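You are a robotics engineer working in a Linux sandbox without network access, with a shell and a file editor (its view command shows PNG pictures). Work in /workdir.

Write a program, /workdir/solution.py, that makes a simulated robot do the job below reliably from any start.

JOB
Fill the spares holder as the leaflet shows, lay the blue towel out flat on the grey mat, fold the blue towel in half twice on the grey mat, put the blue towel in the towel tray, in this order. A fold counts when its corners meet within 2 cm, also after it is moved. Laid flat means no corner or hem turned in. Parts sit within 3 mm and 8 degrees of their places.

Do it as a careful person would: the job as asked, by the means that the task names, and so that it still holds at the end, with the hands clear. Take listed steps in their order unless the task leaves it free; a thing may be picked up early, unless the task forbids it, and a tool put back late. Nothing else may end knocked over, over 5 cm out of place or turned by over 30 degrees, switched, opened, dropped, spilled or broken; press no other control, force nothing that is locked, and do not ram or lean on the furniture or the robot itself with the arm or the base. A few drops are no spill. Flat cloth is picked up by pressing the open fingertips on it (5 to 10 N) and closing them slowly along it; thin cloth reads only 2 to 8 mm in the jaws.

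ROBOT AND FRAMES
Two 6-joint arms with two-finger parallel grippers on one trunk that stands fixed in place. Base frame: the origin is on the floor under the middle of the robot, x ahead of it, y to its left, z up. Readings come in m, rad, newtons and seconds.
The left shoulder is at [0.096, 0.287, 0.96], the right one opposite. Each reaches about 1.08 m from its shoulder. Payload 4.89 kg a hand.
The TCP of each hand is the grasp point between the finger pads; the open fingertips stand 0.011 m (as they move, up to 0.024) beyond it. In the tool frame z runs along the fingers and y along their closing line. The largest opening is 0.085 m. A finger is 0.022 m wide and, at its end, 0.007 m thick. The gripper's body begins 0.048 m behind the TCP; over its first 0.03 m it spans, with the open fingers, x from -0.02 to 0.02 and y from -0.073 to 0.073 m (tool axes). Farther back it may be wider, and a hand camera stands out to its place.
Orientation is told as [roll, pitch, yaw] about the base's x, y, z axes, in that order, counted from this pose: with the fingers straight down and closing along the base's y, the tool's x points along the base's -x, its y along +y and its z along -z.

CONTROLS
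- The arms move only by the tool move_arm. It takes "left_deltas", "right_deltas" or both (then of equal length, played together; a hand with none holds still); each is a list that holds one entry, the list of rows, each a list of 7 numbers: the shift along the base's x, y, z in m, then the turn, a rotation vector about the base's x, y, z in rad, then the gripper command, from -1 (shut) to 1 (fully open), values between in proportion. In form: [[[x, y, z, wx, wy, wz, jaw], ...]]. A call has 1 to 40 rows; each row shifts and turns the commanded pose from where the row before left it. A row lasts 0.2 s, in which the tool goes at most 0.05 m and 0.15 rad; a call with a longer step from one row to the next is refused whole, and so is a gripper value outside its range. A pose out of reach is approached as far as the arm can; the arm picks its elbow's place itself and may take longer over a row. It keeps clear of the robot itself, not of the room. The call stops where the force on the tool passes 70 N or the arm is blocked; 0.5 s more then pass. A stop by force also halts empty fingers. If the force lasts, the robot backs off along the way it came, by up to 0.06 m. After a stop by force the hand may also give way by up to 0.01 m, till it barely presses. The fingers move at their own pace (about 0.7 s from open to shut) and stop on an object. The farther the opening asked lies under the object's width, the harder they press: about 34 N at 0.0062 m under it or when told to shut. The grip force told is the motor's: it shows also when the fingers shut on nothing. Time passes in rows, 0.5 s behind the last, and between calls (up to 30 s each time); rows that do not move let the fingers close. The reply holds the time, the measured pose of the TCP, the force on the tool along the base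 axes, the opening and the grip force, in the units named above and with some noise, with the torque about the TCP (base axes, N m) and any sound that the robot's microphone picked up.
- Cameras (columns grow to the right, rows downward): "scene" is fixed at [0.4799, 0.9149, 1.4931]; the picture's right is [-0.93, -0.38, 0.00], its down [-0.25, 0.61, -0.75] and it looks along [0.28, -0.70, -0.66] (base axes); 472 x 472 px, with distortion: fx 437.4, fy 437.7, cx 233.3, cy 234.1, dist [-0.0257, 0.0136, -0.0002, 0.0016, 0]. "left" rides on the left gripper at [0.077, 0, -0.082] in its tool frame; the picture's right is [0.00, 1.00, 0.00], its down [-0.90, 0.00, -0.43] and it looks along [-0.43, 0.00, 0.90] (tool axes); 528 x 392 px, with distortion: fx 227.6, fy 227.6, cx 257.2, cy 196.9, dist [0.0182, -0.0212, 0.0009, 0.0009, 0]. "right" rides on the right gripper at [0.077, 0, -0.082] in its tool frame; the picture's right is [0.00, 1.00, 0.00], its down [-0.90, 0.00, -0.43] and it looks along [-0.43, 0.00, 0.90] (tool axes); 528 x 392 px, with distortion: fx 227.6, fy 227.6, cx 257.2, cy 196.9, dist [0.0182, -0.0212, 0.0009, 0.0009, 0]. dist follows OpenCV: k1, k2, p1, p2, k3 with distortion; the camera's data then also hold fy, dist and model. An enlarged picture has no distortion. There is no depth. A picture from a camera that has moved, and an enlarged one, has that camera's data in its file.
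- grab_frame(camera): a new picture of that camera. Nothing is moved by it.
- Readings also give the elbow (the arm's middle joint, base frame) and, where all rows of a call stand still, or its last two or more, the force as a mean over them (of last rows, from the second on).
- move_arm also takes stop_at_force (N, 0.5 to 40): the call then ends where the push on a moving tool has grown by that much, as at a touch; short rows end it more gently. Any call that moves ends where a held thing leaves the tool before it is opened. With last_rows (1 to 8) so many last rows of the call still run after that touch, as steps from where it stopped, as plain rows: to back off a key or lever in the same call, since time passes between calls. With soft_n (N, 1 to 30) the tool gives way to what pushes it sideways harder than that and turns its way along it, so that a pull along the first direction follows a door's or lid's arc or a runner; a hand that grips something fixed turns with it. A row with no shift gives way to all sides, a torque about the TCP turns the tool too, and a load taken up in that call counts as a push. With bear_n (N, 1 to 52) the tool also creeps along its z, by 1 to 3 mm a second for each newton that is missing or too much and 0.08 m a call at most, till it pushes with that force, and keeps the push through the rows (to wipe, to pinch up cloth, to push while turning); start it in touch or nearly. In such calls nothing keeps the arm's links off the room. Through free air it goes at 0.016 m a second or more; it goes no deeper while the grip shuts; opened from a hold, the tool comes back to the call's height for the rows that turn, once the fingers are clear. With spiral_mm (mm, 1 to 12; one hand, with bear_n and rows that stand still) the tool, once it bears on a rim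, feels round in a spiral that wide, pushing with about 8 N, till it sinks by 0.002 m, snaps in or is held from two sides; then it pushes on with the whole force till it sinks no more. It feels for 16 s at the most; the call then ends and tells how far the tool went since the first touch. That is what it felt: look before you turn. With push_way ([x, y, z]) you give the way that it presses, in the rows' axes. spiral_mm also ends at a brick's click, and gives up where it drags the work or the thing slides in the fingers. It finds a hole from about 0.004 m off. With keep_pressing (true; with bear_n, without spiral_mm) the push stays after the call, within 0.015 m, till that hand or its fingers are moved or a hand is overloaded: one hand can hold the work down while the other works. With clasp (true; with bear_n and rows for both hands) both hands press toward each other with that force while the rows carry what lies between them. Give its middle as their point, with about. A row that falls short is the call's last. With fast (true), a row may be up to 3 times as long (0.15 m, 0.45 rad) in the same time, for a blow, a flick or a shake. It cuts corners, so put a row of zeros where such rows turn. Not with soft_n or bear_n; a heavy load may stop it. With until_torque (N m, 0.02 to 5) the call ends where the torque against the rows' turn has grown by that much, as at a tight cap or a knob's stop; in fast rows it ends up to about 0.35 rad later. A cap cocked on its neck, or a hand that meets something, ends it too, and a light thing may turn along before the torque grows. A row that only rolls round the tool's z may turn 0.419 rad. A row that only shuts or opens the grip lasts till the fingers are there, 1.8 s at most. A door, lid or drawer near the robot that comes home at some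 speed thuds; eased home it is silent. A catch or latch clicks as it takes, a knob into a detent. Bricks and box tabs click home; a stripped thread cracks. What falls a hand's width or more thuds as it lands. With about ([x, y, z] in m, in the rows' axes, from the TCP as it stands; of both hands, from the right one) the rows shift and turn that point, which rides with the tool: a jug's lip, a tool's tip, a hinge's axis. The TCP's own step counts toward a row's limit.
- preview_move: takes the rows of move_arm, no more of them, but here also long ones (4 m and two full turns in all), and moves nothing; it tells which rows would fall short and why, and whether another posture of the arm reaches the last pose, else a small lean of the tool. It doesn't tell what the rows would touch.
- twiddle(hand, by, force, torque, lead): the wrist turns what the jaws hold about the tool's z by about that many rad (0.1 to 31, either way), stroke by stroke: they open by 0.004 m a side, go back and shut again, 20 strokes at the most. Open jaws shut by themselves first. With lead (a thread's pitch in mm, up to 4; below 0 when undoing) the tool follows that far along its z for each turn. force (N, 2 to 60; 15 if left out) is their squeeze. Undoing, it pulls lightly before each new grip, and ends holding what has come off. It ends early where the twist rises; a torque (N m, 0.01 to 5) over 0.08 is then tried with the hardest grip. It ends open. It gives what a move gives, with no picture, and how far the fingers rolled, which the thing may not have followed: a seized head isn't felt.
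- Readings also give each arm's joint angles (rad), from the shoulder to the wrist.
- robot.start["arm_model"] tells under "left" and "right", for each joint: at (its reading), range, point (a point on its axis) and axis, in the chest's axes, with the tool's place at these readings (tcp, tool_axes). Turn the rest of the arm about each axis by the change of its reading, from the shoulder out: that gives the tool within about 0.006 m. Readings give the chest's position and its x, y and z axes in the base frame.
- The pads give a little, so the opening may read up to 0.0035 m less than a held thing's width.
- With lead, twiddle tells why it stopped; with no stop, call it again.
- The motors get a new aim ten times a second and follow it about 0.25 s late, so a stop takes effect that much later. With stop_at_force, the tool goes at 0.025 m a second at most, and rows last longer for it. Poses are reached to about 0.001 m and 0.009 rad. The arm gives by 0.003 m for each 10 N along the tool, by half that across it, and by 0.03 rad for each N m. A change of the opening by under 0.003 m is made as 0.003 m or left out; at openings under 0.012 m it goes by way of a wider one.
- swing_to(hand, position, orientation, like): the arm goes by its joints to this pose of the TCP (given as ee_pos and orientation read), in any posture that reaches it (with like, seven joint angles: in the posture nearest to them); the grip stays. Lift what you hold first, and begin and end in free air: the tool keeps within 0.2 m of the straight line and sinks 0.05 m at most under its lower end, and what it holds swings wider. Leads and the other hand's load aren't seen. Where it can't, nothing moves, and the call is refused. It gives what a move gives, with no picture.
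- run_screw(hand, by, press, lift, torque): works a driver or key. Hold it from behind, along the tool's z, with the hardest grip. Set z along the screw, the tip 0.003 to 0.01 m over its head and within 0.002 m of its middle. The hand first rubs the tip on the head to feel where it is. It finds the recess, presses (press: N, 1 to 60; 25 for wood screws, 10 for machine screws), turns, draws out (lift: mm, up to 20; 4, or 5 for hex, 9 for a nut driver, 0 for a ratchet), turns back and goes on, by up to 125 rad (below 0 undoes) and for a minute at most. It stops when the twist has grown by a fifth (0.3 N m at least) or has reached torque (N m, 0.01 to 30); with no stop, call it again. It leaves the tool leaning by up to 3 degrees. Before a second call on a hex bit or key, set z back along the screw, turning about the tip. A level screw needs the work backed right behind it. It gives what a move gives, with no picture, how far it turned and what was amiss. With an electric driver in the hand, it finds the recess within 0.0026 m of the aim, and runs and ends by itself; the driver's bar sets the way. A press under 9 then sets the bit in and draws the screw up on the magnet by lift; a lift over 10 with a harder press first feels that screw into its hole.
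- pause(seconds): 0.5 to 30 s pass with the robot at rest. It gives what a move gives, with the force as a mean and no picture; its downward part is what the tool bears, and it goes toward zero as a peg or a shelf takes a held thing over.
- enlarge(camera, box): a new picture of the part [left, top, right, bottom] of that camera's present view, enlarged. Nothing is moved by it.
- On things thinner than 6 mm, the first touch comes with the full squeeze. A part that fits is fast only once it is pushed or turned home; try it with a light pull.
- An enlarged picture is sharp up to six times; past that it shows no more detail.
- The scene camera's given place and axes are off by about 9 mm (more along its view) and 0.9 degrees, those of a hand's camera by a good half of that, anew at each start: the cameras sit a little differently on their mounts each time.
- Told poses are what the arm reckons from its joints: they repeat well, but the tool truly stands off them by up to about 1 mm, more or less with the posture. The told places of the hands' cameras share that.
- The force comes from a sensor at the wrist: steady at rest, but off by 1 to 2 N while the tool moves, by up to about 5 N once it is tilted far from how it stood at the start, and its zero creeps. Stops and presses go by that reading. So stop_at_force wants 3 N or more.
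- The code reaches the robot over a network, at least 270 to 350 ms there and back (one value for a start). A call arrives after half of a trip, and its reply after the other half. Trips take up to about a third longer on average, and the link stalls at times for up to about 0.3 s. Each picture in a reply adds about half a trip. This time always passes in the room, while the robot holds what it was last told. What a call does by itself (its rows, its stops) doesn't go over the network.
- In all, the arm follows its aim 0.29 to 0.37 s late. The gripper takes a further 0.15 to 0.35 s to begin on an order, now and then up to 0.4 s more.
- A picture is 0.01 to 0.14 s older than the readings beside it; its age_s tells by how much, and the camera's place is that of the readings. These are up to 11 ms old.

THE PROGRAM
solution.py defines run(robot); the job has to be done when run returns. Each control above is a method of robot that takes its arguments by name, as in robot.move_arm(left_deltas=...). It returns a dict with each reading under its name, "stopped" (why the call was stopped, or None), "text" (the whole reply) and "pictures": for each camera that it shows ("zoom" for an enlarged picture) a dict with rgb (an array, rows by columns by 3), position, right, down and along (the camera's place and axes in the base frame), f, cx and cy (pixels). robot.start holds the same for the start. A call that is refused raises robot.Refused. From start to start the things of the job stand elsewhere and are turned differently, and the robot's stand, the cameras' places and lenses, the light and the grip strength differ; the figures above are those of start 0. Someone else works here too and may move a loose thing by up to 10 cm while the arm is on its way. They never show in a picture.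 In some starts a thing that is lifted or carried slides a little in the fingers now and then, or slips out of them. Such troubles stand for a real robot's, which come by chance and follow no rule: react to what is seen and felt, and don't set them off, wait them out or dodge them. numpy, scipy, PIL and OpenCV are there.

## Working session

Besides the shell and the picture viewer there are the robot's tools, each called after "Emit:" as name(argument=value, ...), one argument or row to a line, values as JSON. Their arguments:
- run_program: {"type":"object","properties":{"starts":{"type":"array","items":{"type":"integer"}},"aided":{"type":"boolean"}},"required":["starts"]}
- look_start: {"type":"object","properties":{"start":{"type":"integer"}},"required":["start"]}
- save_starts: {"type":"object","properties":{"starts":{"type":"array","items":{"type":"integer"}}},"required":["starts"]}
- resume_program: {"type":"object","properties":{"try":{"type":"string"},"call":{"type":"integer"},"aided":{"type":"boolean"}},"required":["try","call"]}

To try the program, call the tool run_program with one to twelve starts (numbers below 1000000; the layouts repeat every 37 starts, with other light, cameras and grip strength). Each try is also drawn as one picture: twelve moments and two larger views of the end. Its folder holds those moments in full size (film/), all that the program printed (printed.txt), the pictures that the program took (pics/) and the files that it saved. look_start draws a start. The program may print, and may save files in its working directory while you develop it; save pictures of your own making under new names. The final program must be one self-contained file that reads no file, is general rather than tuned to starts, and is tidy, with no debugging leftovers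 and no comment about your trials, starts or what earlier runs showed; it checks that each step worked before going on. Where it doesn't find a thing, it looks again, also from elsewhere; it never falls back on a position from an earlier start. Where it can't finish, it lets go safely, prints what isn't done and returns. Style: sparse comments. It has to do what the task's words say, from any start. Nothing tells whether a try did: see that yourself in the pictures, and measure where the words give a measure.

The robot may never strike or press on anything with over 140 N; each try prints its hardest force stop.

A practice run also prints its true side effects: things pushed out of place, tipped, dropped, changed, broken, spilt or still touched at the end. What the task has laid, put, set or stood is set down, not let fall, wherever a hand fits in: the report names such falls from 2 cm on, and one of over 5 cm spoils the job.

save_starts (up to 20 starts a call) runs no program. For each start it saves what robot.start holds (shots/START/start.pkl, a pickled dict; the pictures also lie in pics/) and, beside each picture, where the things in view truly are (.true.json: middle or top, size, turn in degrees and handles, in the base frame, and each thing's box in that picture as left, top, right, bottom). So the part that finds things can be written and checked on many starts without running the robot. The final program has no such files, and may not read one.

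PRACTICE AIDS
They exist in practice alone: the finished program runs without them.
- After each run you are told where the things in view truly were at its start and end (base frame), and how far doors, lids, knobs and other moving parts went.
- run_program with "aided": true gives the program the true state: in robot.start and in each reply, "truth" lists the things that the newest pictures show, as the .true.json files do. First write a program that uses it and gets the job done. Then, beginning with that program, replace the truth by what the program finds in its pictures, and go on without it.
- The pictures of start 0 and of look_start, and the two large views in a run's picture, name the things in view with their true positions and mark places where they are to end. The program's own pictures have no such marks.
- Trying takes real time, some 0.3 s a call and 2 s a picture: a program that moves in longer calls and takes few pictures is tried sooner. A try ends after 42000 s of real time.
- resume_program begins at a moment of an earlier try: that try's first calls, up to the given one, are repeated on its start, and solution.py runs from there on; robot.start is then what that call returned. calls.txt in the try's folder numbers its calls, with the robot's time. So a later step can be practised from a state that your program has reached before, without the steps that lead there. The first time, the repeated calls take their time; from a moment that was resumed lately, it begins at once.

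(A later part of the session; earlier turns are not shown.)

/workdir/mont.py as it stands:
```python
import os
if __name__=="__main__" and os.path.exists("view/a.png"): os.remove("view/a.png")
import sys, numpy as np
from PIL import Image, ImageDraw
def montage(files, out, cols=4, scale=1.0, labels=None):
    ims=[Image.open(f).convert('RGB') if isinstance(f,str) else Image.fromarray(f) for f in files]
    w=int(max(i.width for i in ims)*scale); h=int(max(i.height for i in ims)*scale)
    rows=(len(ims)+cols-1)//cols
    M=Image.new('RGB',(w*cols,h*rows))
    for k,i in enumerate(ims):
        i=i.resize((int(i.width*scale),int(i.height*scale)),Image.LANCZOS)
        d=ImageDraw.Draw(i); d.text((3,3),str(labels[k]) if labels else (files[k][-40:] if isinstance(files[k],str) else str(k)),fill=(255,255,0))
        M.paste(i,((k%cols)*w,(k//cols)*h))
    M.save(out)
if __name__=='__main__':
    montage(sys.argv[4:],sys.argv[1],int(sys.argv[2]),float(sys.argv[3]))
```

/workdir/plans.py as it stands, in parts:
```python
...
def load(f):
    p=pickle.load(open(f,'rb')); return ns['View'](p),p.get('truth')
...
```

```bash
cd /workdir && cat src/50_fold.py src/dev.py exp/e21.py exp/e19.py; cat build.sh sm.sh
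```

```text
class Folding(TowelWork):
    """Folds the flat towel twice and brings it to the tray."""

    def pinch(self, grips):
        """Pinch up a ridge at each place, along its yaw."""
        for width in (PINCH + 0.006, PINCH + 0.016):
            spots = {h: self.touching(h, xy, self.mat_z, yaw, width) for h, (xy, yaw) in grips.items() if h not in self.holding}
            if spots:
                self.close_on(spots, width, {h: np.zeros(2) for h in spots})
        if set(grips) - self.holding:
            raise Trouble("the towel would not be pinched")

    def first_fold(self, shape):
        """Lift the towel by its middle line, so that the halves fall together, and lay it down."""
        arms, corners = self.arms, shape.named()
        ends = {h: (corners["near", h] + corners["far", h]) / 2 for h in HANDS}
        line = unit(ends["left"] - ends["right"])
        grips = {h: (xy + line * (line @ (shape.nearest(xy) - xy) - SIDE[h] * 0.014), bearing(-SIDE[h] * line)) for h, xy in ends.items()}
        arms.move({h: arms.tips(h, xy, self.mat_z + 0.12, yaw) for h, (xy, yaw) in grips.items()})
        self.pinch(grips)
        self.note("peek", HANDS)
        span = distance(grips["left"][0], grips["right"][0]) + 0.004
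        drop = distance(corners["near", "left"], corners["far", "left"]) / 2 - 0.015
        self.carry({**{h: arms.tips(h, xy + SIDE[h] * line * 0.002, self.mat_z + drop + 0.02) for h, (xy, _) in grips.items()}, "step": 0.025},
                   {h: arms.tips(h, self.mat + [-0.1, SIDE[h] * span / 2], self.mat_z + drop + 0.02, -SIDE[h] * np.pi / 2) for h in HANDS})
        self.note("peek", HANDS)
        self.lay({h: self.mat + [-0.015, SIDE[h] * span / 2] for h in HANDS}, np.array([1.0, 0]), 0.2, drop, low=0.006)
        self.wipe_out({h: np.array([1.0, 0]) for h in HANDS}, 0.016, self.mat_z + 0.003)

    def lean(self, hand, lean):
        """Lean the hand about its fingertips."""
        tips = fingertips(self.arms.aim[hand])
        self.carry({hand: self.arms.tips(hand, tips[:2], tips[2], lean=lean)})

    def second_fold(self, shape, depth=0.034, offset=0.008):
        """As the first; one hand scoops both hems up in their middle, the other pinches the crease."""
        arms, corners = self.arms, shape.named()
        far = "left" if self.mat[1] > 0 else "right"
        near = OTHER[far]
        hem = unit(corners["near", "left"] - corners["near", "right"])
        line = -across(hem)
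        middles = {end: (corners[end, "left"] + corners[end, "right"]) / 2 for end in ("near", "far")}
        middles = {end: xy + line * (line @ (shape.nearest(xy) - xy)) for end, xy in middles.items()}
        edge, crease = middles["near"] + offset * hem, middles["far"] - 0.012 * line
        yaws = {near: bearing(line) - SIDE[near] * np.pi / 2, far: arms.roll_limit(far, crease, bearing(line) - SIDE[far] * np.pi)}
        arms.move({far: self.bench.aside(far)}, {near: arms.tips(near, edge, self.mat_z + 0.12, yaws[near])})
        self.scoop({near: (edge, line, yaws[near])}, depth, 2)
        self.note("peek", [near])
        if arms.width(near) < HELD:
            raise Trouble("the towel's hems would not be picked up")
        self.holding.add(near)
        leans = {near: (0.7, 0.0), far: (0.0, 0.0)}
        self.lean(near, leans[near])
        arms.move({far: arms.tips(far, crease + [0, SIDE[far] * 0.12], self.mat_z + 0.16, yaws[far])}, {far: arms.tips(far, crease, self.mat_z + 0.08)})
        self.pinch({far: (crease, yaws[far])})
        self.note("peek", HANDS)
        drop = distance(corners["near", "left"], corners["near", "right"]) / 2 - 0.005
        span = line @ (crease - edge) - depth + 0.003
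        x = {near: self.mat[0] - 0.12, far: self.mat[0] - 0.12 + span}
        goals = {h: np.array([x[h], self.mat[1] - 0.08 + offset * (h == near)]) for h in HANDS}
        yaws = {near: -SIDE[near] * np.pi / 2, far: arms.roll_limit(far, goals[far], -SIDE[far] * np.pi)}
        self.carry({**{h: arms.tips(h, fingertips(arms.aim[h])[:2], self.mat_z + drop + 0.02, lean=leans[h]) for h in HANDS}, "step": 0.025},
                   {h: arms.tips(h, goals[h] + [0, 0.12], self.mat_z + drop + 0.02, yaws[h], leans[h]) for h in HANDS})
        self.note("peek", HANDS)
        self.lay(goals, np.array([0, -1.0]), 0.2, drop, leans, 0.01)
        self.note("peek", HANDS)
        self.wipe_out({far: np.array([0, -1.0])}, 0.016, self.mat_z + 0.006)
        arms.move({far: shifted(arms.aim[far], (0, SIDE[far] * 0.12), 0.08)}, {far: self.bench.aside(far)})
        arms.move({near + "_width": 0.016}, {near: shifted(arms.aim[near], (-0.03, 0), 0.03), "step": 0.015}, {near: raised(arms.aim[near], 0.12)})
        self.holding.clear()

    def find_tray(self):
        grid = Grid(self.mat + [0.12, -0.38], np.array([0.26, 0.3]), 0.002)
        for offset in ((-0.02, -0.33), (0.02, -0.42), (-0.08, -0.25)):
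            view = self.look_from("right", offset, 0.3)
            middle, score = find_rectangle([view], grid, self.table_z + TRAY_RIM, TRAY)
            self.note("tray", middle, score)
            if score > 0.4:
                return middle, view
        raise Trouble("the tray was not found")

    def to_tray(self, shape, tray, depth=0.04):
        """Draw the folded towel by its closed corner over the rim, so that it keeps its shape."""
        arms, corners = self.arms, shape.named()
        into = self.diagonals(corners, "far")["right"]
        edges = self.look_at_tips({"right": (corners["far", "right"], into, bearing(into) - np.pi / 2)})
        self.scoop(edges, depth, 4)
        if "right" not in self.holding:
            raise Trouble("the folded towel would not be picked up")
        start = edges["right"][0] + into * depth
        goal = tray - into * (distance(corners["far", "right"], corners["near", "left"]) / 2 + 0.008 - depth)
        way, length = unit(goal - start), distance(goal, start)
        path = ((length - 0.08, 0.05), (0.26, 0.075), (0.12, 0.065), (0.03, 0.03), (0, 0.02))
        self.carry(*({"right": arms.tips("right", goal - way * min(back, length), self.table_z + height), "step": 0.025} for back, height in path))
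        self.wipe_out({"right": -into}, depth - 0.008, self.table_z + 0.013)


import time, pickle, json
class Spy:
    def __init__(s, robot):
        s._r = robot; s.start = robot.start; s.Refused = robot.Refused; s.n = 0; s.t0 = time.time()
        s.f = open('log.txt', 'w'); s.truth = robot.start.get('truth', [])
    def log(s, *a):
        print(*a, file=s.f); s.f.flush()
    def thing(s, name):
        for t in s.truth:
            if t['name'] == name: return t
    def __getattr__(s, name):
        fn = getattr(s._r, name)
        def call(**kw):
            s.n += 1
            try: r = fn(**kw)
            except s.Refused as e:
                s.log(s.n, name, 'REFUSED', e); raise
            s.truth = r.get('truth', s.truth)
            msg = f"{s.n} {name} wall {time.time()-s.t0:.0f}"
            if 't' in r:
                msg += f" t {r['t']}"
                for h in ('left', 'right'):
                    if h + '_deltas' in kw or name == 'pause':
                        msg += f" | {h[0]} {r[h+'_ee_pos']} F {r[h+'_ft_force']} w {r[h+'_gripper_width']}"
                msg += ' ' + str({k: v for k, v in kw.items() if 'deltas' not in k} or '')
                extra = [l for l in r['text'].split('\n') if not l.startswith(('t:', 'left_', 'right_', 'chest', 'left joints', 'right joints'))]
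                if r['stopped']: msg += ' STOP ' + r['stopped'][:200]
                elif extra: msg += ' TEXT ' + ' / '.join(extra)[:200]
            t = s.thing('blue towel')
            if t and 'truth' in r and r.get('pictures'): msg += f" towel {t['own_corners']} open {t['lies_open']} top {t['top_z']}"
            s.log(msg)
            for cam, p in r.get('pictures', {}).items():
                pickle.dump(dict(p, truth=r.get('truth')), open(f'p{s.n:03d}_{kw.get("camera")}_{cam}.pkl', 'wb'))
            return r
        return call
def dump(name, img, marks=(), grid=None):
    img = np.ascontiguousarray(img).copy()
    if img.ndim == 2: img = np.dstack([img.astype(np.uint8) * 255] * 3)
    for k, m in enumerate(marks):
        c = tuple(int(v) for v in (grid.pixel(m) if grid else m))
        cv2.circle(img, c, 4, (255, 0, 0), 1); cv2.putText(img, str(k), (c[0] + 5, c[1]), 0, 0.45, (255, 255, 0))
    cv2.imwrite(f'd_{name}.png', img[..., ::-1])
def dev_note(self, kind, *a):
    r = self.arms.robot
    t = r.thing('blue towel')
    if kind == 'survey':
        s = a[0]; q = s.quad(); img = s.image.copy()
        cv2.polylines(img, [np.int32([s.grid.pixel(h[0]) for h in s.hems()])], True, (0, 255, 0), 1)
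        c0 = int(np.clip(s.grid.pixel(s.middle)[0] - 260, 0, img.shape[1] - 520))
        for k, m in enumerate(t['own_corners'] if t else []):
            c = tuple(np.int32(s.grid.pixel(m))); cv2.circle(img, c, 4, (255, 0, 0), 1); cv2.putText(img, str(k), (c[0] + 5, c[1]), 0, 0.5, (255, 255, 0))
        dump(f'{r.n:03d}', img[80:, c0:c0 + 520])
        msg = f'# survey {r.n} share {s.share:.3f} truth {t and t["lies_open"]}'
        if s.share > 0.8:
            ideal = s.hem_crossings(); k = np.argmax(ideal @ [1, 1]); ideal = np.roll(ideal, -k, 0)
            for p, tip in zip(ideal, np.roll(q, -k, 0)):
                c = min(np.array(t['own_corners']), key=lambda c: distance(c[:2], p)) if t else np.array([*p, 0.744])
                msg += ' | %.0f/%.0f z%.0f' % ((tip - p) @ unit(ideal.mean(0) - p) * 1000, distance(c[:2], p) * 1000, (c[2] - .744) * 1000)
            msg += f' {np.round(np.linalg.norm(ideal - np.roll(ideal, 1, 0), axis=1) * 1000).astype(int)} skew {(distance(*ideal[::2]) - distance(*ideal[1::2])) * 1000:.0f} mid {np.round((q.mean(0) - self.mat) * 1000).astype(int)} {"FLAT" * bool(s.is_flat())}'
        r.log(msg)
    elif kind == 'peek':
        for h in a[0]: self.arms.look_at(h, fingertips(self.arms.aim[h]) - [0, 0, 0.01], 130)
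    elif kind == 'result':
        c = np.array(t['own_corners']) if t else np.zeros((4, 3)); ref = a[1]
        r.log('# result', a[0], r.n, 'gaps', sorted(int(round(distance(p, q) * 1000)) for p, q in itertools.combinations(c, 2)), [np.round((p - [*min(ref, key=lambda x: distance(x, p[:2])), self.mat_z]) * 1000).astype(int).tolist() for p in c])
    else:
        extra = []
        if kind == 'tip' and t: extra = ['true', np.round(min((np.array(c)[:2] - a[1] for c in t['own_corners']), key=np.linalg.norm) * 1000)]
        if kind == 'tray' and r.thing('towel tray'): extra = ['true', np.round((np.array(r.thing('towel tray').get('top', r.thing('towel tray').get('centre')))[:2] - a[0]) * 1000)]
        r.log('#', kind, r.n, *[np.round(v, 4 if np.max(np.abs(v)) < 1.3 else 1) if isinstance(v, (float, np.floating, np.ndarray)) else v for v in a], *extra)
TowelWork.note = dev_note
def log_bench(B):
    A = B.arms
    A.robot.log('# mounts', {h: np.round(m, 5).tolist() for h, m in A.mount.items()}, 'grey', {h: g.tolist() for h, g in B.grey.items()}, 'mat', B.mat.tolist())
def resume(robot, run):
    import re
    spy = Spy(robot); st = dict(robot.start)
    if 'chest position' not in st or 'left_gripper_width' not in st:
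        st.update(robot.pause(seconds=0.5))
    st.setdefault('arm_model', {'left': {'point': [[0.06, 0.42, 0]]}, 'right': {'point': [[0.06, -0.42, 0]]}})
    spy.start = st
    mounts, grey, mat = [eval(x) for x in re.match(r'# mounts (.*) grey (.*) mat (.*)', run).groups()]
    A = Arms(spy); A.mount = {h: np.array(m) for h, m in mounts.items()}
    B = Bench.__new__(Bench); B.arms = A; B.set_height(0.74); B.mat = np.array(mat); B.grey = grey
    return A, B
NAMES = {'wide torch cup': 'wide cup', 'gas lens': 'gas lens', 'small torch cup': 'small cup', 'torch back cap': 'back cap'}
def parts_note(self, kind, *a):
    r = self.arms.robot; T = [t for t in r.truth if t['name'] in NAMES]
    def err(name, xy):
        d = [np.array(t['centre'][:2]) - xy[:2] for t in T if NAMES[t['name']] == name]
        return np.round(min(d, key=np.linalg.norm) * 1000, 1).tolist() if d else None
    if kind == 'parts':
        r.log('# parts', r.n, [(p.kind.name[0], round(float(p.score), 2), 'up' if p.axis[2] > .5 else 'LYING', (lambda e: e if e is None or np.hypot(*e) > 4 else '')(err(p.kind.name, middle_of(p)))) for p in a[0]], np.round(self.middle - self.bench.mat, 4), np.round(self.turn, 4))
    else:
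        r.log('#', kind, r.n, *[np.round(v, 4 if abs(np.max(v)) < 1 else 2) if isinstance(v, (float, np.floating, np.ndarray)) else v for v in a], *(['err', err(a[0], a[1])] if kind == 'pick' else []))
HolderWork.note = parts_note
def peek_corner(S, h, ideal, into, tag):
    A = S.arms
    yaw = wrap(bearing(into) + np.pi / 2, np.pi)
    A.move({h: A.tips(h, ideal + 0.02 * into, S.mat_z + 0.11, yaw), h + '_width': 0.07})
    shape = S.close_up(h, ideal + 0.02 * into, 0.07)
    tip = shape and shape.tip(-into, ideal, 0.075)
    if tip is None: return ideal, 0, 0
    band = shape.outline[((shape.outline - tip) @ into < 0.005) & (np.linalg.norm(shape.outline - tip, axis=1) < 0.06)] @ across(into)
    tip = tip + across(into) * ((band.min() + band.max()) / 2 - tip @ across(into))
    c = min(np.array(A.robot.thing('blue towel')['own_corners']), key=lambda c: distance(c[:2], ideal))
    A.robot.log('# corner', A.robot.n, h, tag, 'short %.0f cut %.0f true in %.0f side %.0f z %.0f' % tuple(1000 * v for v in ((tip - ideal) @ into, np.ptp(band) / 2, (c[:2] - tip) @ into, (c[:2] - tip) @ across(into), c[2] - .744)))
    return tip, (tip - ideal) @ into, np.ptp(band) / 2
def dress(S, shape, near_only=False):
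    A = S.arms
    ideals = shape.hem_crossings()
    for k, ideal in enumerate(ideals):
        if near_only and ideal[0] > shape.middle[0]: continue
        into = unit(unit(ideals[k - 1] - ideal) + unit(ideals[(k + 1) % 4] - ideal)); h = 'left' if ideal[1] > shape.middle[1] else 'right'
        A.move({OTHER[h]: S.bench.aside(OTHER[h])})
        tip, short, cut = peek_corner(S, h, ideal, into, 'first')
        for _ in range(2):
            if short < 0.009 and cut < 0.011: break
            L = min(max(short, cut), 0.035); length = min(2 * L + 0.02, 0.075)
            S.iron(h, tip + into * (length - L), -into, length)
            tip, short, cut = peek_corner(S, h, ideal, into, 'ironed')
def run(robot):
    robot = Spy(robot); A = Arms(robot); B = Bench(A); log_bench(B)
    S = Spreading(A, B)
    lays = 0
    for _ in range(3):
        try:
            shape = S.survey()
            if lays:
                if shape.share > 0.85: dress(S, shape); S.survey()
                break
            if shape.share > 0.7:
                dress(S, shape, True); shape = S.survey(); lays += 1; S.lay_again(shape)
            else: S.open_out(shape)
        except Trouble as e: robot.log('# trouble', e); S.set_down()
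def folds(A, B, shape):
    F = Folding(A, B)
    F.first_fold(shape)
    shape = F.survey(); c = shape.named(); ref = [c['near', h] for h in HANDS]; F.note('result', 'fold1', ref)
    A.move({h: A.tips(h, c['near', h], B.mat_z + 0.11, 0) for h in HANDS} | {h + '_width': 0.07 for h in HANDS})
    for h in HANDS: F.close_up(h, c['near', h])
    F.second_fold(shape)
    shape = F.survey(); ref = [shape.named()['near', 'left']]; F.note('result', 'fold2', ref)
    A.move({'right': B.aside('right'), 'left': A.tips('left', ref[0], B.mat_z + 0.11, 0), 'left_width': 0.07}); F.close_up('left', ref[0])
    tray, _ = F.find_tray()
    F.to_tray(shape, tray)
    F.find_tray(); F.note('result', 'tray', [tray])
def run(robot):
    robot = Spy(robot); A = Arms(robot); B = Bench(A); log_bench(B)
    S = Spreading(A, B)
    try:
        lays = 0
        for _ in range(6):
            try:
                shape = S.survey()
                if shape.share > 0.93 and (lays >= 2 or lays and shape.is_flat()): break
                if lays >= 3: raise RuntimeError
                if shape.share > 0.62: lays += 1; S.lay_again(shape, ('far', 'near')[lays % 2])
                else: S.open_out(shape)
            except Trouble as e: robot.log('# trouble', e); S.set_down()
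        else: raise RuntimeError
        folds(A, B, shape)
    except (Trouble, RuntimeError) as e: print(e); robot.log('# trouble end', e)
#!/bin/bash
cat src/[1-8]0_*.py src/dev.py "$@" > solution.py; python3 -c "import solution"; date
#!/bin/bash
# sm.sh RUN [pattern]: compact notes per start
P=${2:-'survey.*\||corner|trouble|length|share 0.[6-9]|result'}
for d in $(ls -d runs/$1_start* | sort -V); do echo "== ${d##*start}"; grep -h '^#' $d/log.txt | grep -E "$P" | sed -E 's/^# //; s/survey/S/; s/share //; s/^corner //; s/ mid .*//; s/length [0-9]+/L/; s/true //; s/truth/t/; s/short /s/; s/cut /c/; s/ side /,/; s/ z /z/; s/left/l/; s/right/r/; s/ first//; s/ ironed/I/' | cut -c1-150 | awk '/^(L|[0-9]+ [lr])/{printf "%s; ",$0; n=1; next}{if(n)print ""; n=0; print}END{if(n)print ""}'; done
```

```bash
cd /workdir && cat src/20_sight.py; grep -n "def open_out" -A 62 runs/024_start1/solution.py; cat t_dry.py t_dry2.py
```

```text
USUAL_TABLE_HEIGHT = 0.74
MAT = 0.39
MAT_THICKNESS = 0.004
TRAY = np.array([0.226, 0.236])
TRAY_RIM = 0.03


def shares(rgb, blur=0.7):
    """Red, green and blue relative to their mean, and that mean."""
    f = cv2.GaussianBlur(rgb.astype(np.float32), (0, 0), blur)
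    mean = f.mean(-1)
    return (f + 4) / (mean[..., None] + 4), mean


def greenness(rgb):
    share, _ = shares(rgb, 1.0)
    return share[..., 1] - np.maximum(share[..., 0], share[..., 2])


def clear_of_fingers(view, points):
    """Which points lie in the picture and aren't hidden by the open gripper."""
    local = (points - view.place) @ view.axes
    u, v = np.moveaxis(local[..., :2] / np.maximum(local[..., 2:], 1e-3), -1, 0)
    pixels = view.project(points)
    inside = np.all((pixels > 1) & (pixels < np.array(view.rgb.shape[1::-1]) - 2), -1)
    return inside & (local[..., 2] > 0.02) & ((v < 0.13) | (abs(u) < 0.24) & (v < 0.55))


def find_rectangle(views, grid, z, size, near=None):
    """Middle of the grey rectangle of this size that has the green table round it, and how well it fits."""
    total, seen = np.zeros(grid.shape), np.zeros(grid.shape)
    for view in views:
        clear = clear_of_fingers(view, grid.points(z))
        total += clear * np.clip((greenness(view.plan(grid, z)) - 0.07) / 0.04, -1, 1)
        seen += clear
    green = total / np.maximum(seen, 1)

    def summed(margin):
        cells = np.round((size + 2 * margin) / grid.cell).astype(int) | 1
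        return ndimage.uniform_filter(green, cells, mode="constant") * cells.prod(), cells.prod()

    (outer, n_outer), (edge, n_edge), (inner, n_inner) = summed(0.014), summed(0), summed(-0.014)
    score = ((outer - edge) / (n_outer - n_edge) - (edge - inner) / (n_edge - n_inner) - inner / n_inner) / 3
    best = np.unravel_index(np.argmax(score), score.shape)
    return grid.place(best[::-1]), score[best]


def speckle_matches(views, grid, z, search):
    """Pixels at which two views show the same patch of the mat."""
    half, plans = 24, []
    for view in views:
        grey = view.plan(grid, z).astype(np.float32).mean(-1)
        points = grid.points(z)
        clear = clear_of_fingers(view, points) & (np.linalg.norm(points - view.place, axis=-1) < 0.5)
        band = cv2.GaussianBlur(grey, (0, 0), 1.2) - cv2.GaussianBlur(grey, (0, 0), 5)
        plans.append((np.clip(band, -8, 8), ndimage.minimum_filter(clear, 2 * half + 9)))
    matches, reach = [], half + search
    for row in range(reach, grid.shape[0] - reach, 36):
        for column in range(reach, grid.shape[1] - reach, 36):
            for i, j in itertools.combinations([k for k, plan in enumerate(plans) if plan[1][row, column]], 2):
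                patch = plans[i][0][row - half:row + half + 1, column - half:column + half + 1]
                area = plans[j][0][row - reach:row + reach + 1, column - reach:column + reach + 1]
                score = cv2.matchTemplate(area, patch, cv2.TM_CCOEFF_NORMED)
                r, c = np.unravel_index(np.argmax(score), score.shape)
                if score[r, c] > 0.55 and 0 < min(r, c) and max(r, c) < 2 * search:
                    shift = np.array([c + peak_offset(score[r, c - 1:c + 2]), r + peak_offset(score[r - 1:r + 2, c])]) - search
                    ends = grid.place([(column, row), (column, row) + shift])
                    matches.append((i, j, *(views[k].project([*xy, z]) for k, xy in zip((i, j), ends))))
    return matches


def peak_offset(three):
    a, b, c = three
    return 0.5 * (a - c) / min(a - 2 * b + c, -1e-9)


def fit_mounts(shots, mat, z):
    """How each hand camera sits on its mount, from views of the mat's speckles at height z."""
    views = [view for _, view in shots]
    grid = Grid(mat, MAT / 2 - 0.006, 0.001)
    spread = np.tile([0.005] * 3 + [0.01] * 3, 2)
    mounts = np.zeros(12)

    def mount(values):
        for hand, view in shots:
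            view.set_mount(values[:6] if hand == "left" else values[6:])

    for search in (22, 4):
        matches = speckle_matches(views, grid, z, search)
        if len(matches) < 40:
            raise Trouble("too little of the mat was seen to set up the cameras")
        owners = np.array([m[:2] for m in matches])
        pixels = np.array([m[2:] for m in matches])

        def misfit(values):
            mount(values)
            places = np.zeros(pixels.shape)
            for k in np.unique(owners):
                places[owners == k] = views[k].on_level(pixels[owners == k], z)
            return np.r_[(places[:, 0] - places[:, 1]).ravel() / 0.0005, values / spread]

        fit = least_squares(misfit, mounts, x_scale=spread, loss="soft_l1" if search > 4 else "cauchy")
        mounts = fit.x
        mount(mounts)
    return {"left": mounts[:6], "right": mounts[6:]}, 0.0005 * np.median(abs(fit.fun)), len(matches)


class Bench:
    """The table and the mat; finding them also sets up the hand cameras."""

    def __init__(self, arms):
        self.arms = arms
        self.set_height(USUAL_TABLE_HEIGHT)
        self.find_mat()
        self.feel_height()
        self.set_up_cameras()

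    def set_height(self, table_z):
        self.table_z, self.mat_z = table_z, table_z + MAT_THICKNESS

    def floor(self, xy):
        return np.where(np.abs(xy[..., :2] - self.mat).max(-1) < MAT / 2, self.mat_z, self.table_z)

    def aside(self, hand):
        return pose([0.58, self.mat[1] + SIDE[hand] * 0.36], self.table_z + 0.3)

    def find_mat(self):
        arms = self.arms
        for x, y, lean in ((0.66, 0.2, 0.15), (0.6, 0.3, 0.25), (0.74, 0.15, 0.1)):
            arms.move({**{h: pose((x, SIDE[h] * y), self.table_z + 0.34, 0, (lean, 0)) for h in HANDS}, **{h + "_width": FULL_OPEN for h in HANDS}})
            self.first_shots = [(h, arms.look(h)) for h in HANDS]
            self.mat, score = self.mat_in(self.first_shots)
            if score > 0.45:
                return
        raise Trouble("the grey mat was not found")

    def mat_in(self, shots):
        return find_rectangle([view for _, view in shots], Grid((0.85, 0), np.array([0.45, 0.55]), 0.002), self.mat_z, np.array([MAT, MAT]))

    def feel_height(self):
        arms = self.arms
        spots = {h: arms.tips(h, self.mat + [-0.1, SIDE[h] * 0.11], self.mat_z + 0.012, 0) for h in HANDS}
        arms.move({**{h: raised(p, 0.1) for h, p in spots.items()}, **{h + "_width": 0.0 for h in HANDS}}, {**spots, "step": 0.03})
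        arms.move({**spots, "rows": 14}, bear_n=5)
        heights = [fingertips(arms.measured(h))[2] for h in HANDS if arms.force(h)[2] > 3]
        if heights:
            self.set_height(np.mean(heights) + 0.0002 - MAT_THICKNESS)
        arms.move({h: raised(p, 0.1) for h, p in spots.items()})

    def set_up_cameras(self):
        arms, shots = self.arms, list(self.first_shots)
        for yaw, height, lean, x in ((1.4, 0.21, 0.0, -0.08), (0.0, 0.14, 0.4, -0.02), (-1.4, 0.21, 0.0, -0.08), (-2.8, 0.16, 0.0, -0.04)):
            leg = {h: pose(self.mat + [x, SIDE[h] * 0.19], self.table_z + height, SIDE[h] * yaw, (lean, 0)) for h in HANDS}
            arms.move({**leg, **{h + "_width": FULL_OPEN for h in HANDS}})
            shots += [(h, arms.look(h)) for h in HANDS]
        arms.mount = fit_mounts(shots, self.mat, self.mat_z)[0]
        self.mat = self.mat_in(self.first_shots)[0]
        grid = Grid(self.mat, MAT / 2 - 0.02, 0.004)
        self.grey = {h: np.median(view.plan(grid, self.mat_z)[clear_of_fingers(view, grid.points(self.mat_z))], 0) for h, view in self.first_shots}
        arms.move({h: self.aside(h) for h in HANDS})
1271:    def open_out(self, shape):
1272-        """From a heap to nearly flat: find a corner, then the diagonal, then take the top layer's corner."""
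1273-        arms = self.arms
1274-        tips = [tip for tip, _ in shape.corners()] or shape.outline
1275-        tip = max(tips, key=lambda p: distance(p, shape.middle) - 2 * max(distance(p, arms.root["right"][:2]) - 0.97, 0))
1276-        for _ in range(4):
1277-            arms.move({"left": self.bench.aside("left")})
1278-            self.take_tip("right", tip, shape.inward(tip))
1279-            self.trail()
1280-            shape = self.survey("left", 0.0)
1281-            held = fingertips(arms.aim["right"])[:2]
1282-            tip = shape.outline[np.argmax(np.linalg.norm(shape.outline - held, axis=1))]
1283-            length = distance(tip, held)
1284-            self.note("length", length)
1285-            if length > 0.348:
1286-                break
1287-            self.spread({"right": np.array([0, -1.0])})
1288-        else:
1289-            raise Trouble("no corner of the towel was found")
1290-        self.take_tip("left", tip, shape.inward(tip))
1291-        yaws = {h: 0.0 for h in HANDS}
1292-        span = self.hang(self.mat[0] - 0.1, self.mat_z + 0.24, min(length - 0.06, 0.315), 0.385, yaws, -0.02, 0.6)
1293-        self.lay_along(-0.17, 0.06, 0.21, span, -0.02)
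1294-        self.spread({"left": np.array([0, 1.0])})
1295-        self.take_tip("left", *self.top_peak())
1296-        yaws = {h: SIDE[h] * np.pi / 4 for h in HANDS}
1297-        span = self.hang(self.mat[0] + 0.06, self.mat_z + 0.34, 0.2, 0.3, yaws)
1298-        self.lay_along(0.17, -0.119, 0.28, span)
1299-        self.spread({h: unit([-1, SIDE[h]]) for h in HANDS})
1300-
1301-    def top_peak(self):
1302-        """The corner of the upper layer when the towel lies doubled along its diagonal: the one that follows a drag."""
1303-        way = np.array([-1.0, 0])
1304-        beyond = fingertips(self.arms.aim["right"])[:2] @ way + 0.08
1305-        shape = first = self.survey("left", 0.05)
1306-        peaks = first.peaks(way, beyond)[:2]
1307-        if not peaks:
1308-            raise Trouble("the doubled towel has no free corner")
1309-        middle = np.mean(peaks, 0)
1310-        start = middle - way * (0.03 + max(distance(peaks[0], peaks[-1]) / 2, 0.055 * (len(peaks) == 1)))
1311-        for _ in range(2):
1312-            self.drag({"left": (start, start + 0.028 * way)})
1313-            shape = self.survey("left", 0.05)
1314-            peak = max(shape.peaks(way, beyond), key=first.outside, default=peaks[0])
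1315-            self.note("peaks", len(peaks), peak, first.outside(peak))
1316-            if first.outside(peak) > 0.007:
1317-                break
1318-        return peak, shape.inward(peak, 0.03)
1319-
1320-    def take_hem(self, corners, end):
1321-        """Pinch a ridge across the near or far hem next to each of its corners."""
1322-        edges = {h: (tip, way, 0.0) for h, (tip, way, _) in self.corner_edges(corners, end).items()}
1323-        for width in (PINCH, PINCH + 0.01):
1324-            edges.update(self.look_at_tips({h: edges[h] for h in HANDS if h not in self.holding}))
1325-            hem = unit(edges["left"][0] - edges["right"][0])
1326-            inward = across(hem) * (1 if end == "far" else -1)
1327-            self.gather({h: (tip + 0.013 * inward, -SIDE[h] * hem, bearing(hem) - np.pi / 2) for h, (tip, _, _) in edges.items() if h not in self.holding},
1328-                        width + 0.009, width)
1329-            if len(self.holding) == 2:
1330-                return
1331-        raise Trouble("a corner of the towel would not be picked up")
1332-
1333-    def lay_again(self, shape):
"""Dry run of the towel code on drawn pictures: catches coding errors and unreachable poses."""
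import sys, os; sys.path.insert(0,'/workdir'); os.chdir('/tmp/m')
from solution import *
import solution
from mock import Mock
poly=[None]; MATXY=[None]
def pics(s,cam,box):
    R=Rotation.from_euler('xyz',s.r[cam+'_orientation']).as_matrix()@TOOL_DOWN
    ax=CAMERA_AXES@R.T
    f,cx,cy,w,h=228.,262.,196.,528,392
    if box is not None:
        k=528/(box[2]-box[0]); f*=k; cx=(cx-box[0])*k; cy=(cy-box[1])*k; h=int((box[3]-box[1])*k)
    p=dict(position=np.array(s.r[cam+'_ee_pos'])+R@CAMERA_PLACE,right=ax[0],down=ax[1],along=ax[2],f=f,cx=cx,cy=cy,rgb=np.zeros((h,w,3),np.uint8))
    v=View(p); xy=v.on_level(np.dstack(np.meshgrid(np.arange(w),np.arange(h))).astype(float),0.746)
    img=np.zeros((h,w,3),np.uint8); img[:]=(90,125,95)
    img[np.abs(xy-MATXY[0]).max(-1)<0.195]=(130,130,130)
    img[np.all(np.abs(xy-MATXY[0]-[0.15,-0.345])<TRAY/2,-1)]=(60,60,62)
    P=np.array(poly[0])+MATXY[0]; ins=np.ones((h,w),bool)
    for a,b in zip(P,np.roll(P,-1,0)): ins&=((xy-a)@across(b-a))>0
    img[ins]=(60,100,190); p['rgb']=img; p['truth']=[]; return p
def rect(x0,x1,y0,y1): return [(x1,y1),(x0,y1),(x0,y0),(x1,y0)]
def setup(mat):
    MATXY[0]=np.array(mat); m=Mock(1,pics)
    return resume(m,f"# mounts {{'left':[0]*6,'right':[0]*6}} grey {{'left':np.array([130.]*3),'right':np.array([130.]*3)}} mat {list(mat)}")
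def attempt(name,fn):
    try: fn(); print(name,'ok')
    except Trouble as e: print(name,'TROUBLE',e)
if __name__=='__main__':
  for mat in ((0.871,-0.1),(0.871,0.1),(0.821,0.0)):
    A,B=setup(mat); S=Spreading(A,B); F=Folding(A,B); print(mat)
    poly[0]=rect(-0.2,-0.04,-0.45,-0.28); attempt('open_out',lambda:S.open_out(S.survey())); S.set_down()
    poly[0]=[(0.0,0.0),(-0.15,-0.1),(-0.1,-0.42),(-0.02,-0.2)]; attempt('open_out',lambda:S.open_out(S.survey())); S.set_down()
    for L,W in (TOWEL,TOWEL[::-1]):
        poly[0]=rect(-L/2,L/2,-W/2-.01,W/2-.01); [(attempt('lay_again',lambda:S.lay_again(S.survey(),e)),S.set_down()) for e in ('near','far')]
        attempt('flat',lambda:print(S.lay_flat(1).share))
        attempt('fold1',lambda:F.first_fold(F.survey()))
        poly[0]=rect(-L/2,0,-W/2,W/2); attempt('fold2',lambda:F.second_fold(F.survey()))
        poly[0]=rect(-L/2,0,-.1,W/2-.1); attempt('tray',lambda:F.to_tray(F.survey(),F.find_tray()[0]))
from t_dry import *
for mat in ((0.871,-0.1),(0.871,0.1),(0.821,0.0)):
    A,B=setup(mat); S=Spreading(A,B); print(mat)
    A.robot.thing=lambda n:{'own_corners':[[0,0,0]]*4,'lies_open':1,'top_z':0}
    poly[0]=[(0.06,0.0),(-0.15,0.0),(-0.2,-0.42),(-0.02,-0.2)]; attempt('open_out',lambda:S.open_out(S.survey())); S.set_down()
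    for L,W in (TOWEL,TOWEL[::-1]):
        poly[0]=rect(-L/2,L/2,-W/2-.01,W/2-.01); attempt('lay_again',lambda:S.lay_again(S.survey())); S.set_down()
        c=.03; poly[0]=[(L/2,W/2-c),(L/2-c,W/2),(-L/2+c,W/2),(-L/2,W/2-c),(-L/2,-W/2+c),(-L/2+c,-W/2),(L/2-c,-W/2),(L/2,-W/2+c)]
        attempt('dress',lambda:dress(S,S.survey()))
```

```bash
cd /workdir
./sm.sh 024 'survey.*\||trouble|length|peaks' ; python3 - <<'E'
import json,glob
for s in (0,1,2,3,4,5,6,7):
    f=glob.glob(f'/workdir/shots/{s}/pics/*scene.true.json')[0]
    T=json.load(open(f)); T=T if isinstance(T,list) else T.get('things',T)
    m=[t for t in T if t['name']=='grey mat'][0]; mc=m.get('top',m.get('centre'))
    print(s,mc,[(t['name'],[round(a-b,3) for a,b in zip(t.get('top',t.get('centre')),mc)],t.get('size')) for t in T if 'holder' in t['name'] or 'leaf' in t['name'] or 'table' in t['name'] or 'bench' in t['name']])
E
```

```text
== 1
L 0.3403; L 0.3193; L 0.3353; L 0.326; 
trouble no corner of the towel was found
L 0.3041; L 0.3354; L 0.3624; 
peaks 150 1 [0.727 0.051] 0.003
peaks 155 1 [0.726 0.049] 0.004
S 177 0.822 t 0.82 | 11/10 z3 | 22/37 z1 | 25/33 z1 | -7/12 z7 [267 298 264 239] skew 38
S 198 0.966 t 0.96 | 3/4 z4 | 5/3 z7 | 9/7 z1 | 2/3 z4 [274 300 275 311] skew -12
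S 212 0.967 t 0.96 | 4/5 z4 | 5/4 z7 | 8/7 z1 | 2/4 z4 [274 300 275 310] skew -11
== 2
L 0.3572; 
peaks 57 1 [ 0.697 -0.078] 0.0036
peaks 62 1 [ 0.695 -0.081] 0.0067
S 84 0.875 t 0.86 | 8/7 z2 | 26/41 z1 | 13/14 z1 | 23/44 z1 [271 291 265 278] skew -14
S 105 0.925 t 0.91 | 7/4 z1 | 5/3 z1 | 8/8 z1 | -2/39 z1 [233 312 279 296] skew 33
S 145 0.879 t 0.86 | 9/6 z1 | 6/3 z1 | 8/9 z1 | -1/27 z10 [211 319 280 281] skew 61
== 3
L 0.3731; 
peaks 58 1 [ 0.681 -0.053] 0.0022
peaks 63 1 [ 0.679 -0.055] 0.005
S 85 0.878 t 0.85 | 13/61 z1 | 31/51 z5 | 3/2 z1 | -3/36 z1 [190 291 280 323] skew -12
trouble the hands would get in each other's way
S 92 0.879 t 0.85 | 13/62 z1 | 31/51 z5 | 3/2 z1 | -3/36 z1 [189 292 280 324] skew -12
trouble the hands would get in each other's way
S 99 0.878 t 0.85 | 13/61 z1 | 30/50 z5 | 3/2 z1 | -3/35 z1 [189 292 277 323] skew -11
== 4
L 0.3507; 
peaks 58 2 [0.752 0.027] 0.002
peaks 63 2 [0.752 0.026] 0.002
S 110 0.989 t 0.97 | 17/21 z1 | 4/2 z9 | 21/18 z24 | 7/5 z1 [318 269 313 273] skew -3
S 146 0.968 t 0.95 | 17/19 z2 | 5/2 z11 | 3/2 z4 | 5/5 z1 [289 264 313 275] skew -6
== 5
L 0.3492; 
peaks 59 1 [ 0.685 -0.002] 0.0036
peaks 64 1 [ 0.682 -0.007] 0.0086
S 86 0.891 t 0.88 | -7/13 z24 | 10/8 z4 | 30/34 z1 | 4/1 z1 [271 279 281 297] skew -13
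S 109 0.894 t 0.89 | 5/35 z1 | 7/6 z4 | 12/14 z9 | 5/2 z1 [248 288 282 310] skew -27
== 6
L 0.3396; L 0.3231; L 0.3197; L 0.3323; 
trouble no corner of the towel was found
L 0.3316; L 0.3215; L 0.3342; L 0.3464; 
trouble no corner of the towel was found
L 0.3479; L 0.3382; L 0.3514; 
peaks 216 1 [0.682 0.012] 0.0063
peaks 221 1 [0.68  0.009] 0.0094
S 244 0.843 t 0.84 | 5/22 z1 | 13/14 z4 | 9/16 z1 | 4/26 z1 [242 297 277 266] skew -40
S 265 0.944 t 0.92 | 3/10 z2 | 7/6 z5 | 6/5 z1 | 12/18 z1 [275 300 278 300] skew -5
S 326 0.978 t 0.96 | 9/20 z1 | 6/6 z5 | 6/5 z1 | 5/4 z1 [277 307 277 308] skew -4
== 7
L 0.361; 
peaks 59 1 [ 0.703 -0.031] 0.0139
S 81 0.940 t 0.93 | -2/19 z1 | 6/4 z4 | 24/23 z1 | 8/5 z1 [274 285 278 298] skew 9
S 99 0.925 t 0.92 | 6/17 z1 | 5/2 z4 | 6/5 z1 | 12/15 z8 [262 301 279 306] skew -20
S 125 0.960 t 0.96 | 8/18 z1 | 3/1 z4 | 7/6 z1 | 1/4 z1 [266 306 276 304] skew -12
== 16
L 0.3576; 
peaks 61 1 [0.704 0.013] 0.0152
S 83 0.893 t 0.88 | -1/3 z5 | 19/18 z3 | 3/1 z1 | 21/27 z1 [262 273 288 307] skew -20
S 106 0.948 t 0.93 | 8/3 z1 | 4/1 z3 | 3/1 z1 | 17/47 z1 [262 316 278 290] skew 22
S 136 0.935 t 0.92 | 8/4 z1 | 4/2 z3 | 3/1 z1 | 15/49 z4 [257 317 281 282] skew 23
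== 17
L 0.3355; L 0.3281; L 0.3439; L 0.335; 
trouble no corner of the towel was found
L 0.3724; 
peaks 120 1 [0.68  0.005] 0.0041
peaks 125 1 [0.678 0.002] 0.0072
trouble the towel slipped from the l hand
L 0.3452; L 0.3264; 
trouble the towel slipped from the r hand
L 0.33; L 0.34; L 0.3137; L 0.3201; 
trouble no corner of the towel was found
L 0.3354; L 0.3319; L 0.3403; L 0.3265; 
trouble no corner of the towel was found
== 18
L 0.3401; L 0.3342; L 0.3564; 
peaks 88 1 [ 0.698 -0.099] 0.004
peaks 93 1 [ 0.691 -0.103] 0.0112
S 111 0.947 t 0.95 | 3/2 z1 | 13/13 z1 | 17/17 z8 | 5/7 z5 [271 309 271 286] skew -11
S 131 1.001 t 0.99 | 5/0 z1 | 5/4 z1 | 8/7 z8 | 5/1 z3 [276 310 276 309] skew 3
S 145 1.000 t 0.99 | 5/1 z1 | 5/4 z1 | 8/7 z8 | 4/2 z3 [276 309 276 308] skew 3
== 20
L 0.3544; 
peaks 58 1 [ 0.699 -0.03 ] 0.0081
S 80 0.958 t 0.94 | -2/25 z1 | 5/3 z4 | 30/25 z1 | 7/3 z1 [276 286 267 313] skew 5
S 98 0.969 t 0.96 | -1/10 z1 | 3/1 z4 | 9/8 z4 | 4/2 z1 [269 303 278 310] skew -1
S 112 0.970 t 0.96 | -0/11 z1 | 3/1 z4 | 9/8 z4 | 4/2 z1 [270 303 279 311] skew -1
== 21
L 0.3585; 
peaks 59 1 [ 0.753 -0.026] 0.0089
S 82 0.909 t 0.9 | 9/11 z7 | 21/43 z3 | 17/15 z1 | 5/29 z1 [244 303 276 291] skew 20
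S 103 0.940 t 0.94 | -0/2 z5 | 4/3 z1 | 5/7 z1 | -8/20 z1 [229 313 277 304] skew 27
S 117 0.940 t 0.94 | 1/3 z5 | 5/3 z1 | 5/7 z1 | -8/20 z1 [230 315 277 304] skew 28
0 [0.821, 0.1, 0.744] []
1 [0.871, 0.1, 0.744] []
2 [0.821, -0.05, 0.744] []
3 [0.821, 0.0, 0.744] []
4 [0.821, 0.0, 0.744] []
5 [0.821, 0.05, 0.744] []
6 [0.821, 0.05, 0.744] []
7 [0.821, 0.0, 0.744] []
```

View /workdir/start0/pics/000_scene.png

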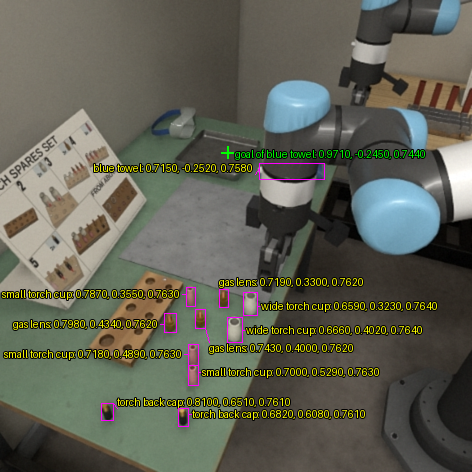

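```bash
cd /workdir && grep -h "^# parts" runs/020_start*/log.txt | sed -E 's/.*\] \[/[/' | sort | uniq | awk 'NR%6==1' | head -20; sed -n 1,40p src/30_parts.py; cat dm.py; ls runs/024_start2/d_* runs/024_start5/d_* runs/024_start16/d_* runs/024_start21/d_* runs/024_start7/d_*
```

```text
[0.05   0.3348] 0.0
[0.0515 0.3344] 0.0


# log(red / green), log(blue / green) and log(brightness), all against the grey mat: means, then spreads
MATERIALS = {
    "table": ((-0.14, -0.15, -0.15), (0.045, 0.05, 0.4)),
    "shade": ((-0.14, -0.16, -0.8), (0.05, 0.06, 0.3)),
    "mat": ((0.0, 0.0, -0.1), (0.03, 0.03, 0.35)),
    "wood": ((0.27, -0.35, -0.2), (0.06, 0.08, 0.5)),
    "brass": ((0.26, -0.85, -0.4), (0.1, 0.22, 0.6)),
    "copper": ((0.48, -0.48, -0.1), (0.1, 0.14, 0.6)),
    "pink": ((0.38, -0.01, -0.3), (0.13, 0.08, 0.7)),
    "white": ((0.02, -0.11, 0.05), (0.045, 0.05, 0.5)),
    "black": ((-0.03, -0.14, -1.75), (0.13, 0.14, 0.35)),
}

# steps: (radius, from, to, material) up the axis; grip: (height of the fingertips, width there)
Kind = namedtuple("Kind", "name steps top bore grip")
WIDE_CUP = Kind("wide cup", ((0.015, 0, 0.027, "white"), (0.0115, 0.04, 0.048, "white")), "bright", 0.009, (0.018, 0.03))
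GAS_LENS = Kind("gas lens", ((0.011, 0, 0.02, "brass"), (0.0047, 0.027, 0.0445, "copper")), "copper", 0, (0.029, 0.0095))
SMALL_CUP = Kind("small cup", ((0.009, 0, 0.027, "pink"), (0.0065, 0.038, 0.047, "pink")), "pink", 0.0042, (0.018, 0.018))
BACK_CAP = Kind("back cap", ((0.0075, 0, 0.028, "black"), (0.004, 0.028, 0.042, "brass")), "brass", 0, (0.018, 0.015))

# the leaflet's plan, in its order: the part, and its hole from the holder's middle (back, left)
LEAFLET = [(kind, np.array([back, left])) for kind, back, lefts in (
    (WIDE_CUP, 0.024, (0.0884, 0.0402)), (GAS_LENS, 0.024, (-0.0047, -0.0465, -0.0884)),
    (SMALL_CUP, -0.024, (0.0884, 0.0443, 0.0004)), (BACK_CAP, -0.024, (-0.0445, -0.0884))) for left in lefts]
HOLDER = np.array([0.096, 0.23])
HOLDER_HEIGHT = 0.0185
HOLE_DEPTH = 0.0135

KINDS = (WIDE_CUP, GAS_LENS, SMALL_CUP, BACK_CAP)
Part = namedtuple("Part", "kind foot axis score")
Grip = namedtuple("Grip", "height width lean")
LEVEL_AXES = [np.append(heading(angle), 0) for angle in np.radians(np.arange(0, 360, 15))]


def ring(count, first=0.0, last=2 * np.pi):
    angles = first + (last - first) * (np.arange(count) + 0.5) / count
    return np.stack([np.cos(angles), np.sin(angles)], -1)

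"""dm.py cols scale run:first:count ... -> montage of survey dumps"""
import sys,glob,os,cv2,numpy as np
from mont import montage
out=[]
for a in sys.argv[3:]:
    run,first,count=(a.split(':')+['0','99'])[:3] if a.count(':')==0 else a.split(':')
    fs=sorted(glob.glob(f'runs/{run[:3]}_start{run[4:]}/d_*.png'))[int(first):][:int(count)]
    for f in fs:
        im=cv2.imread(f)[...,::-1]
        out.append((np.clip(im.astype(float)*1.35,0,255).astype(np.uint8),run+' '+f.split('d_')[1][:-4]))
if os.path.exists('view/a.png'): os.remove('view/a.png')
montage([s[0] for s in out],'view/a.png',int(sys.argv[1]),float(sys.argv[2]),[s[1] for s in out])
runs/024_start16/d_021.png
runs/024_start16/d_032.png
runs/024_start16/d_056.png
runs/024_start16/d_061.png
runs/024_start16/d_083.png
runs/024_start16/d_106.png
runs/024_start16/d_136.png
runs/024_start2/d_021.png
runs/024_start2/d_032.png
runs/024_start2/d_052.png
runs/024_start2/d_057.png
runs/024_start2/d_062.png
runs/024_start2/d_084.png
runs/024_start2/d_105.png
runs/024_start2/d_145.png
runs/024_start21/d_021.png
runs/024_start21/d_032.png
runs/024_start21/d_054.png
runs/024_start21/d_059.png
runs/024_start21/d_082.png
runs/024_start21/d_103.png
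runs/024_start21/d_117.png
runs/024_start5/d_021.png
runs/024_start5/d_032.png
runs/024_start5/d_054.png
runs/024_start5/d_059.png
runs/024_start5/d_064.png
runs/024_start5/d_086.png
runs/024_start5/d_109.png
runs/024_start7/d_021.png
runs/024_start7/d_032.png
runs/024_start7/d_054.png
runs/024_start7/d_059.png
runs/024_start7/d_081.png
runs/024_start7/d_099.png
runs/024_start7/d_125.png
```

```bash
cd /workdir && python3 dm.py 5 0.6 024_2:2:1 024_2:5:2 024_5:2:1 024_5:5:2 024_16:2:1 024_16:4:2 024_21:2:1 024_21:4:2 024_7:2:1 024_7:4:2 024_3:2:1 024_3:5:1 024_20:2:1 024_20:4:2
```

```text
(no output)
```

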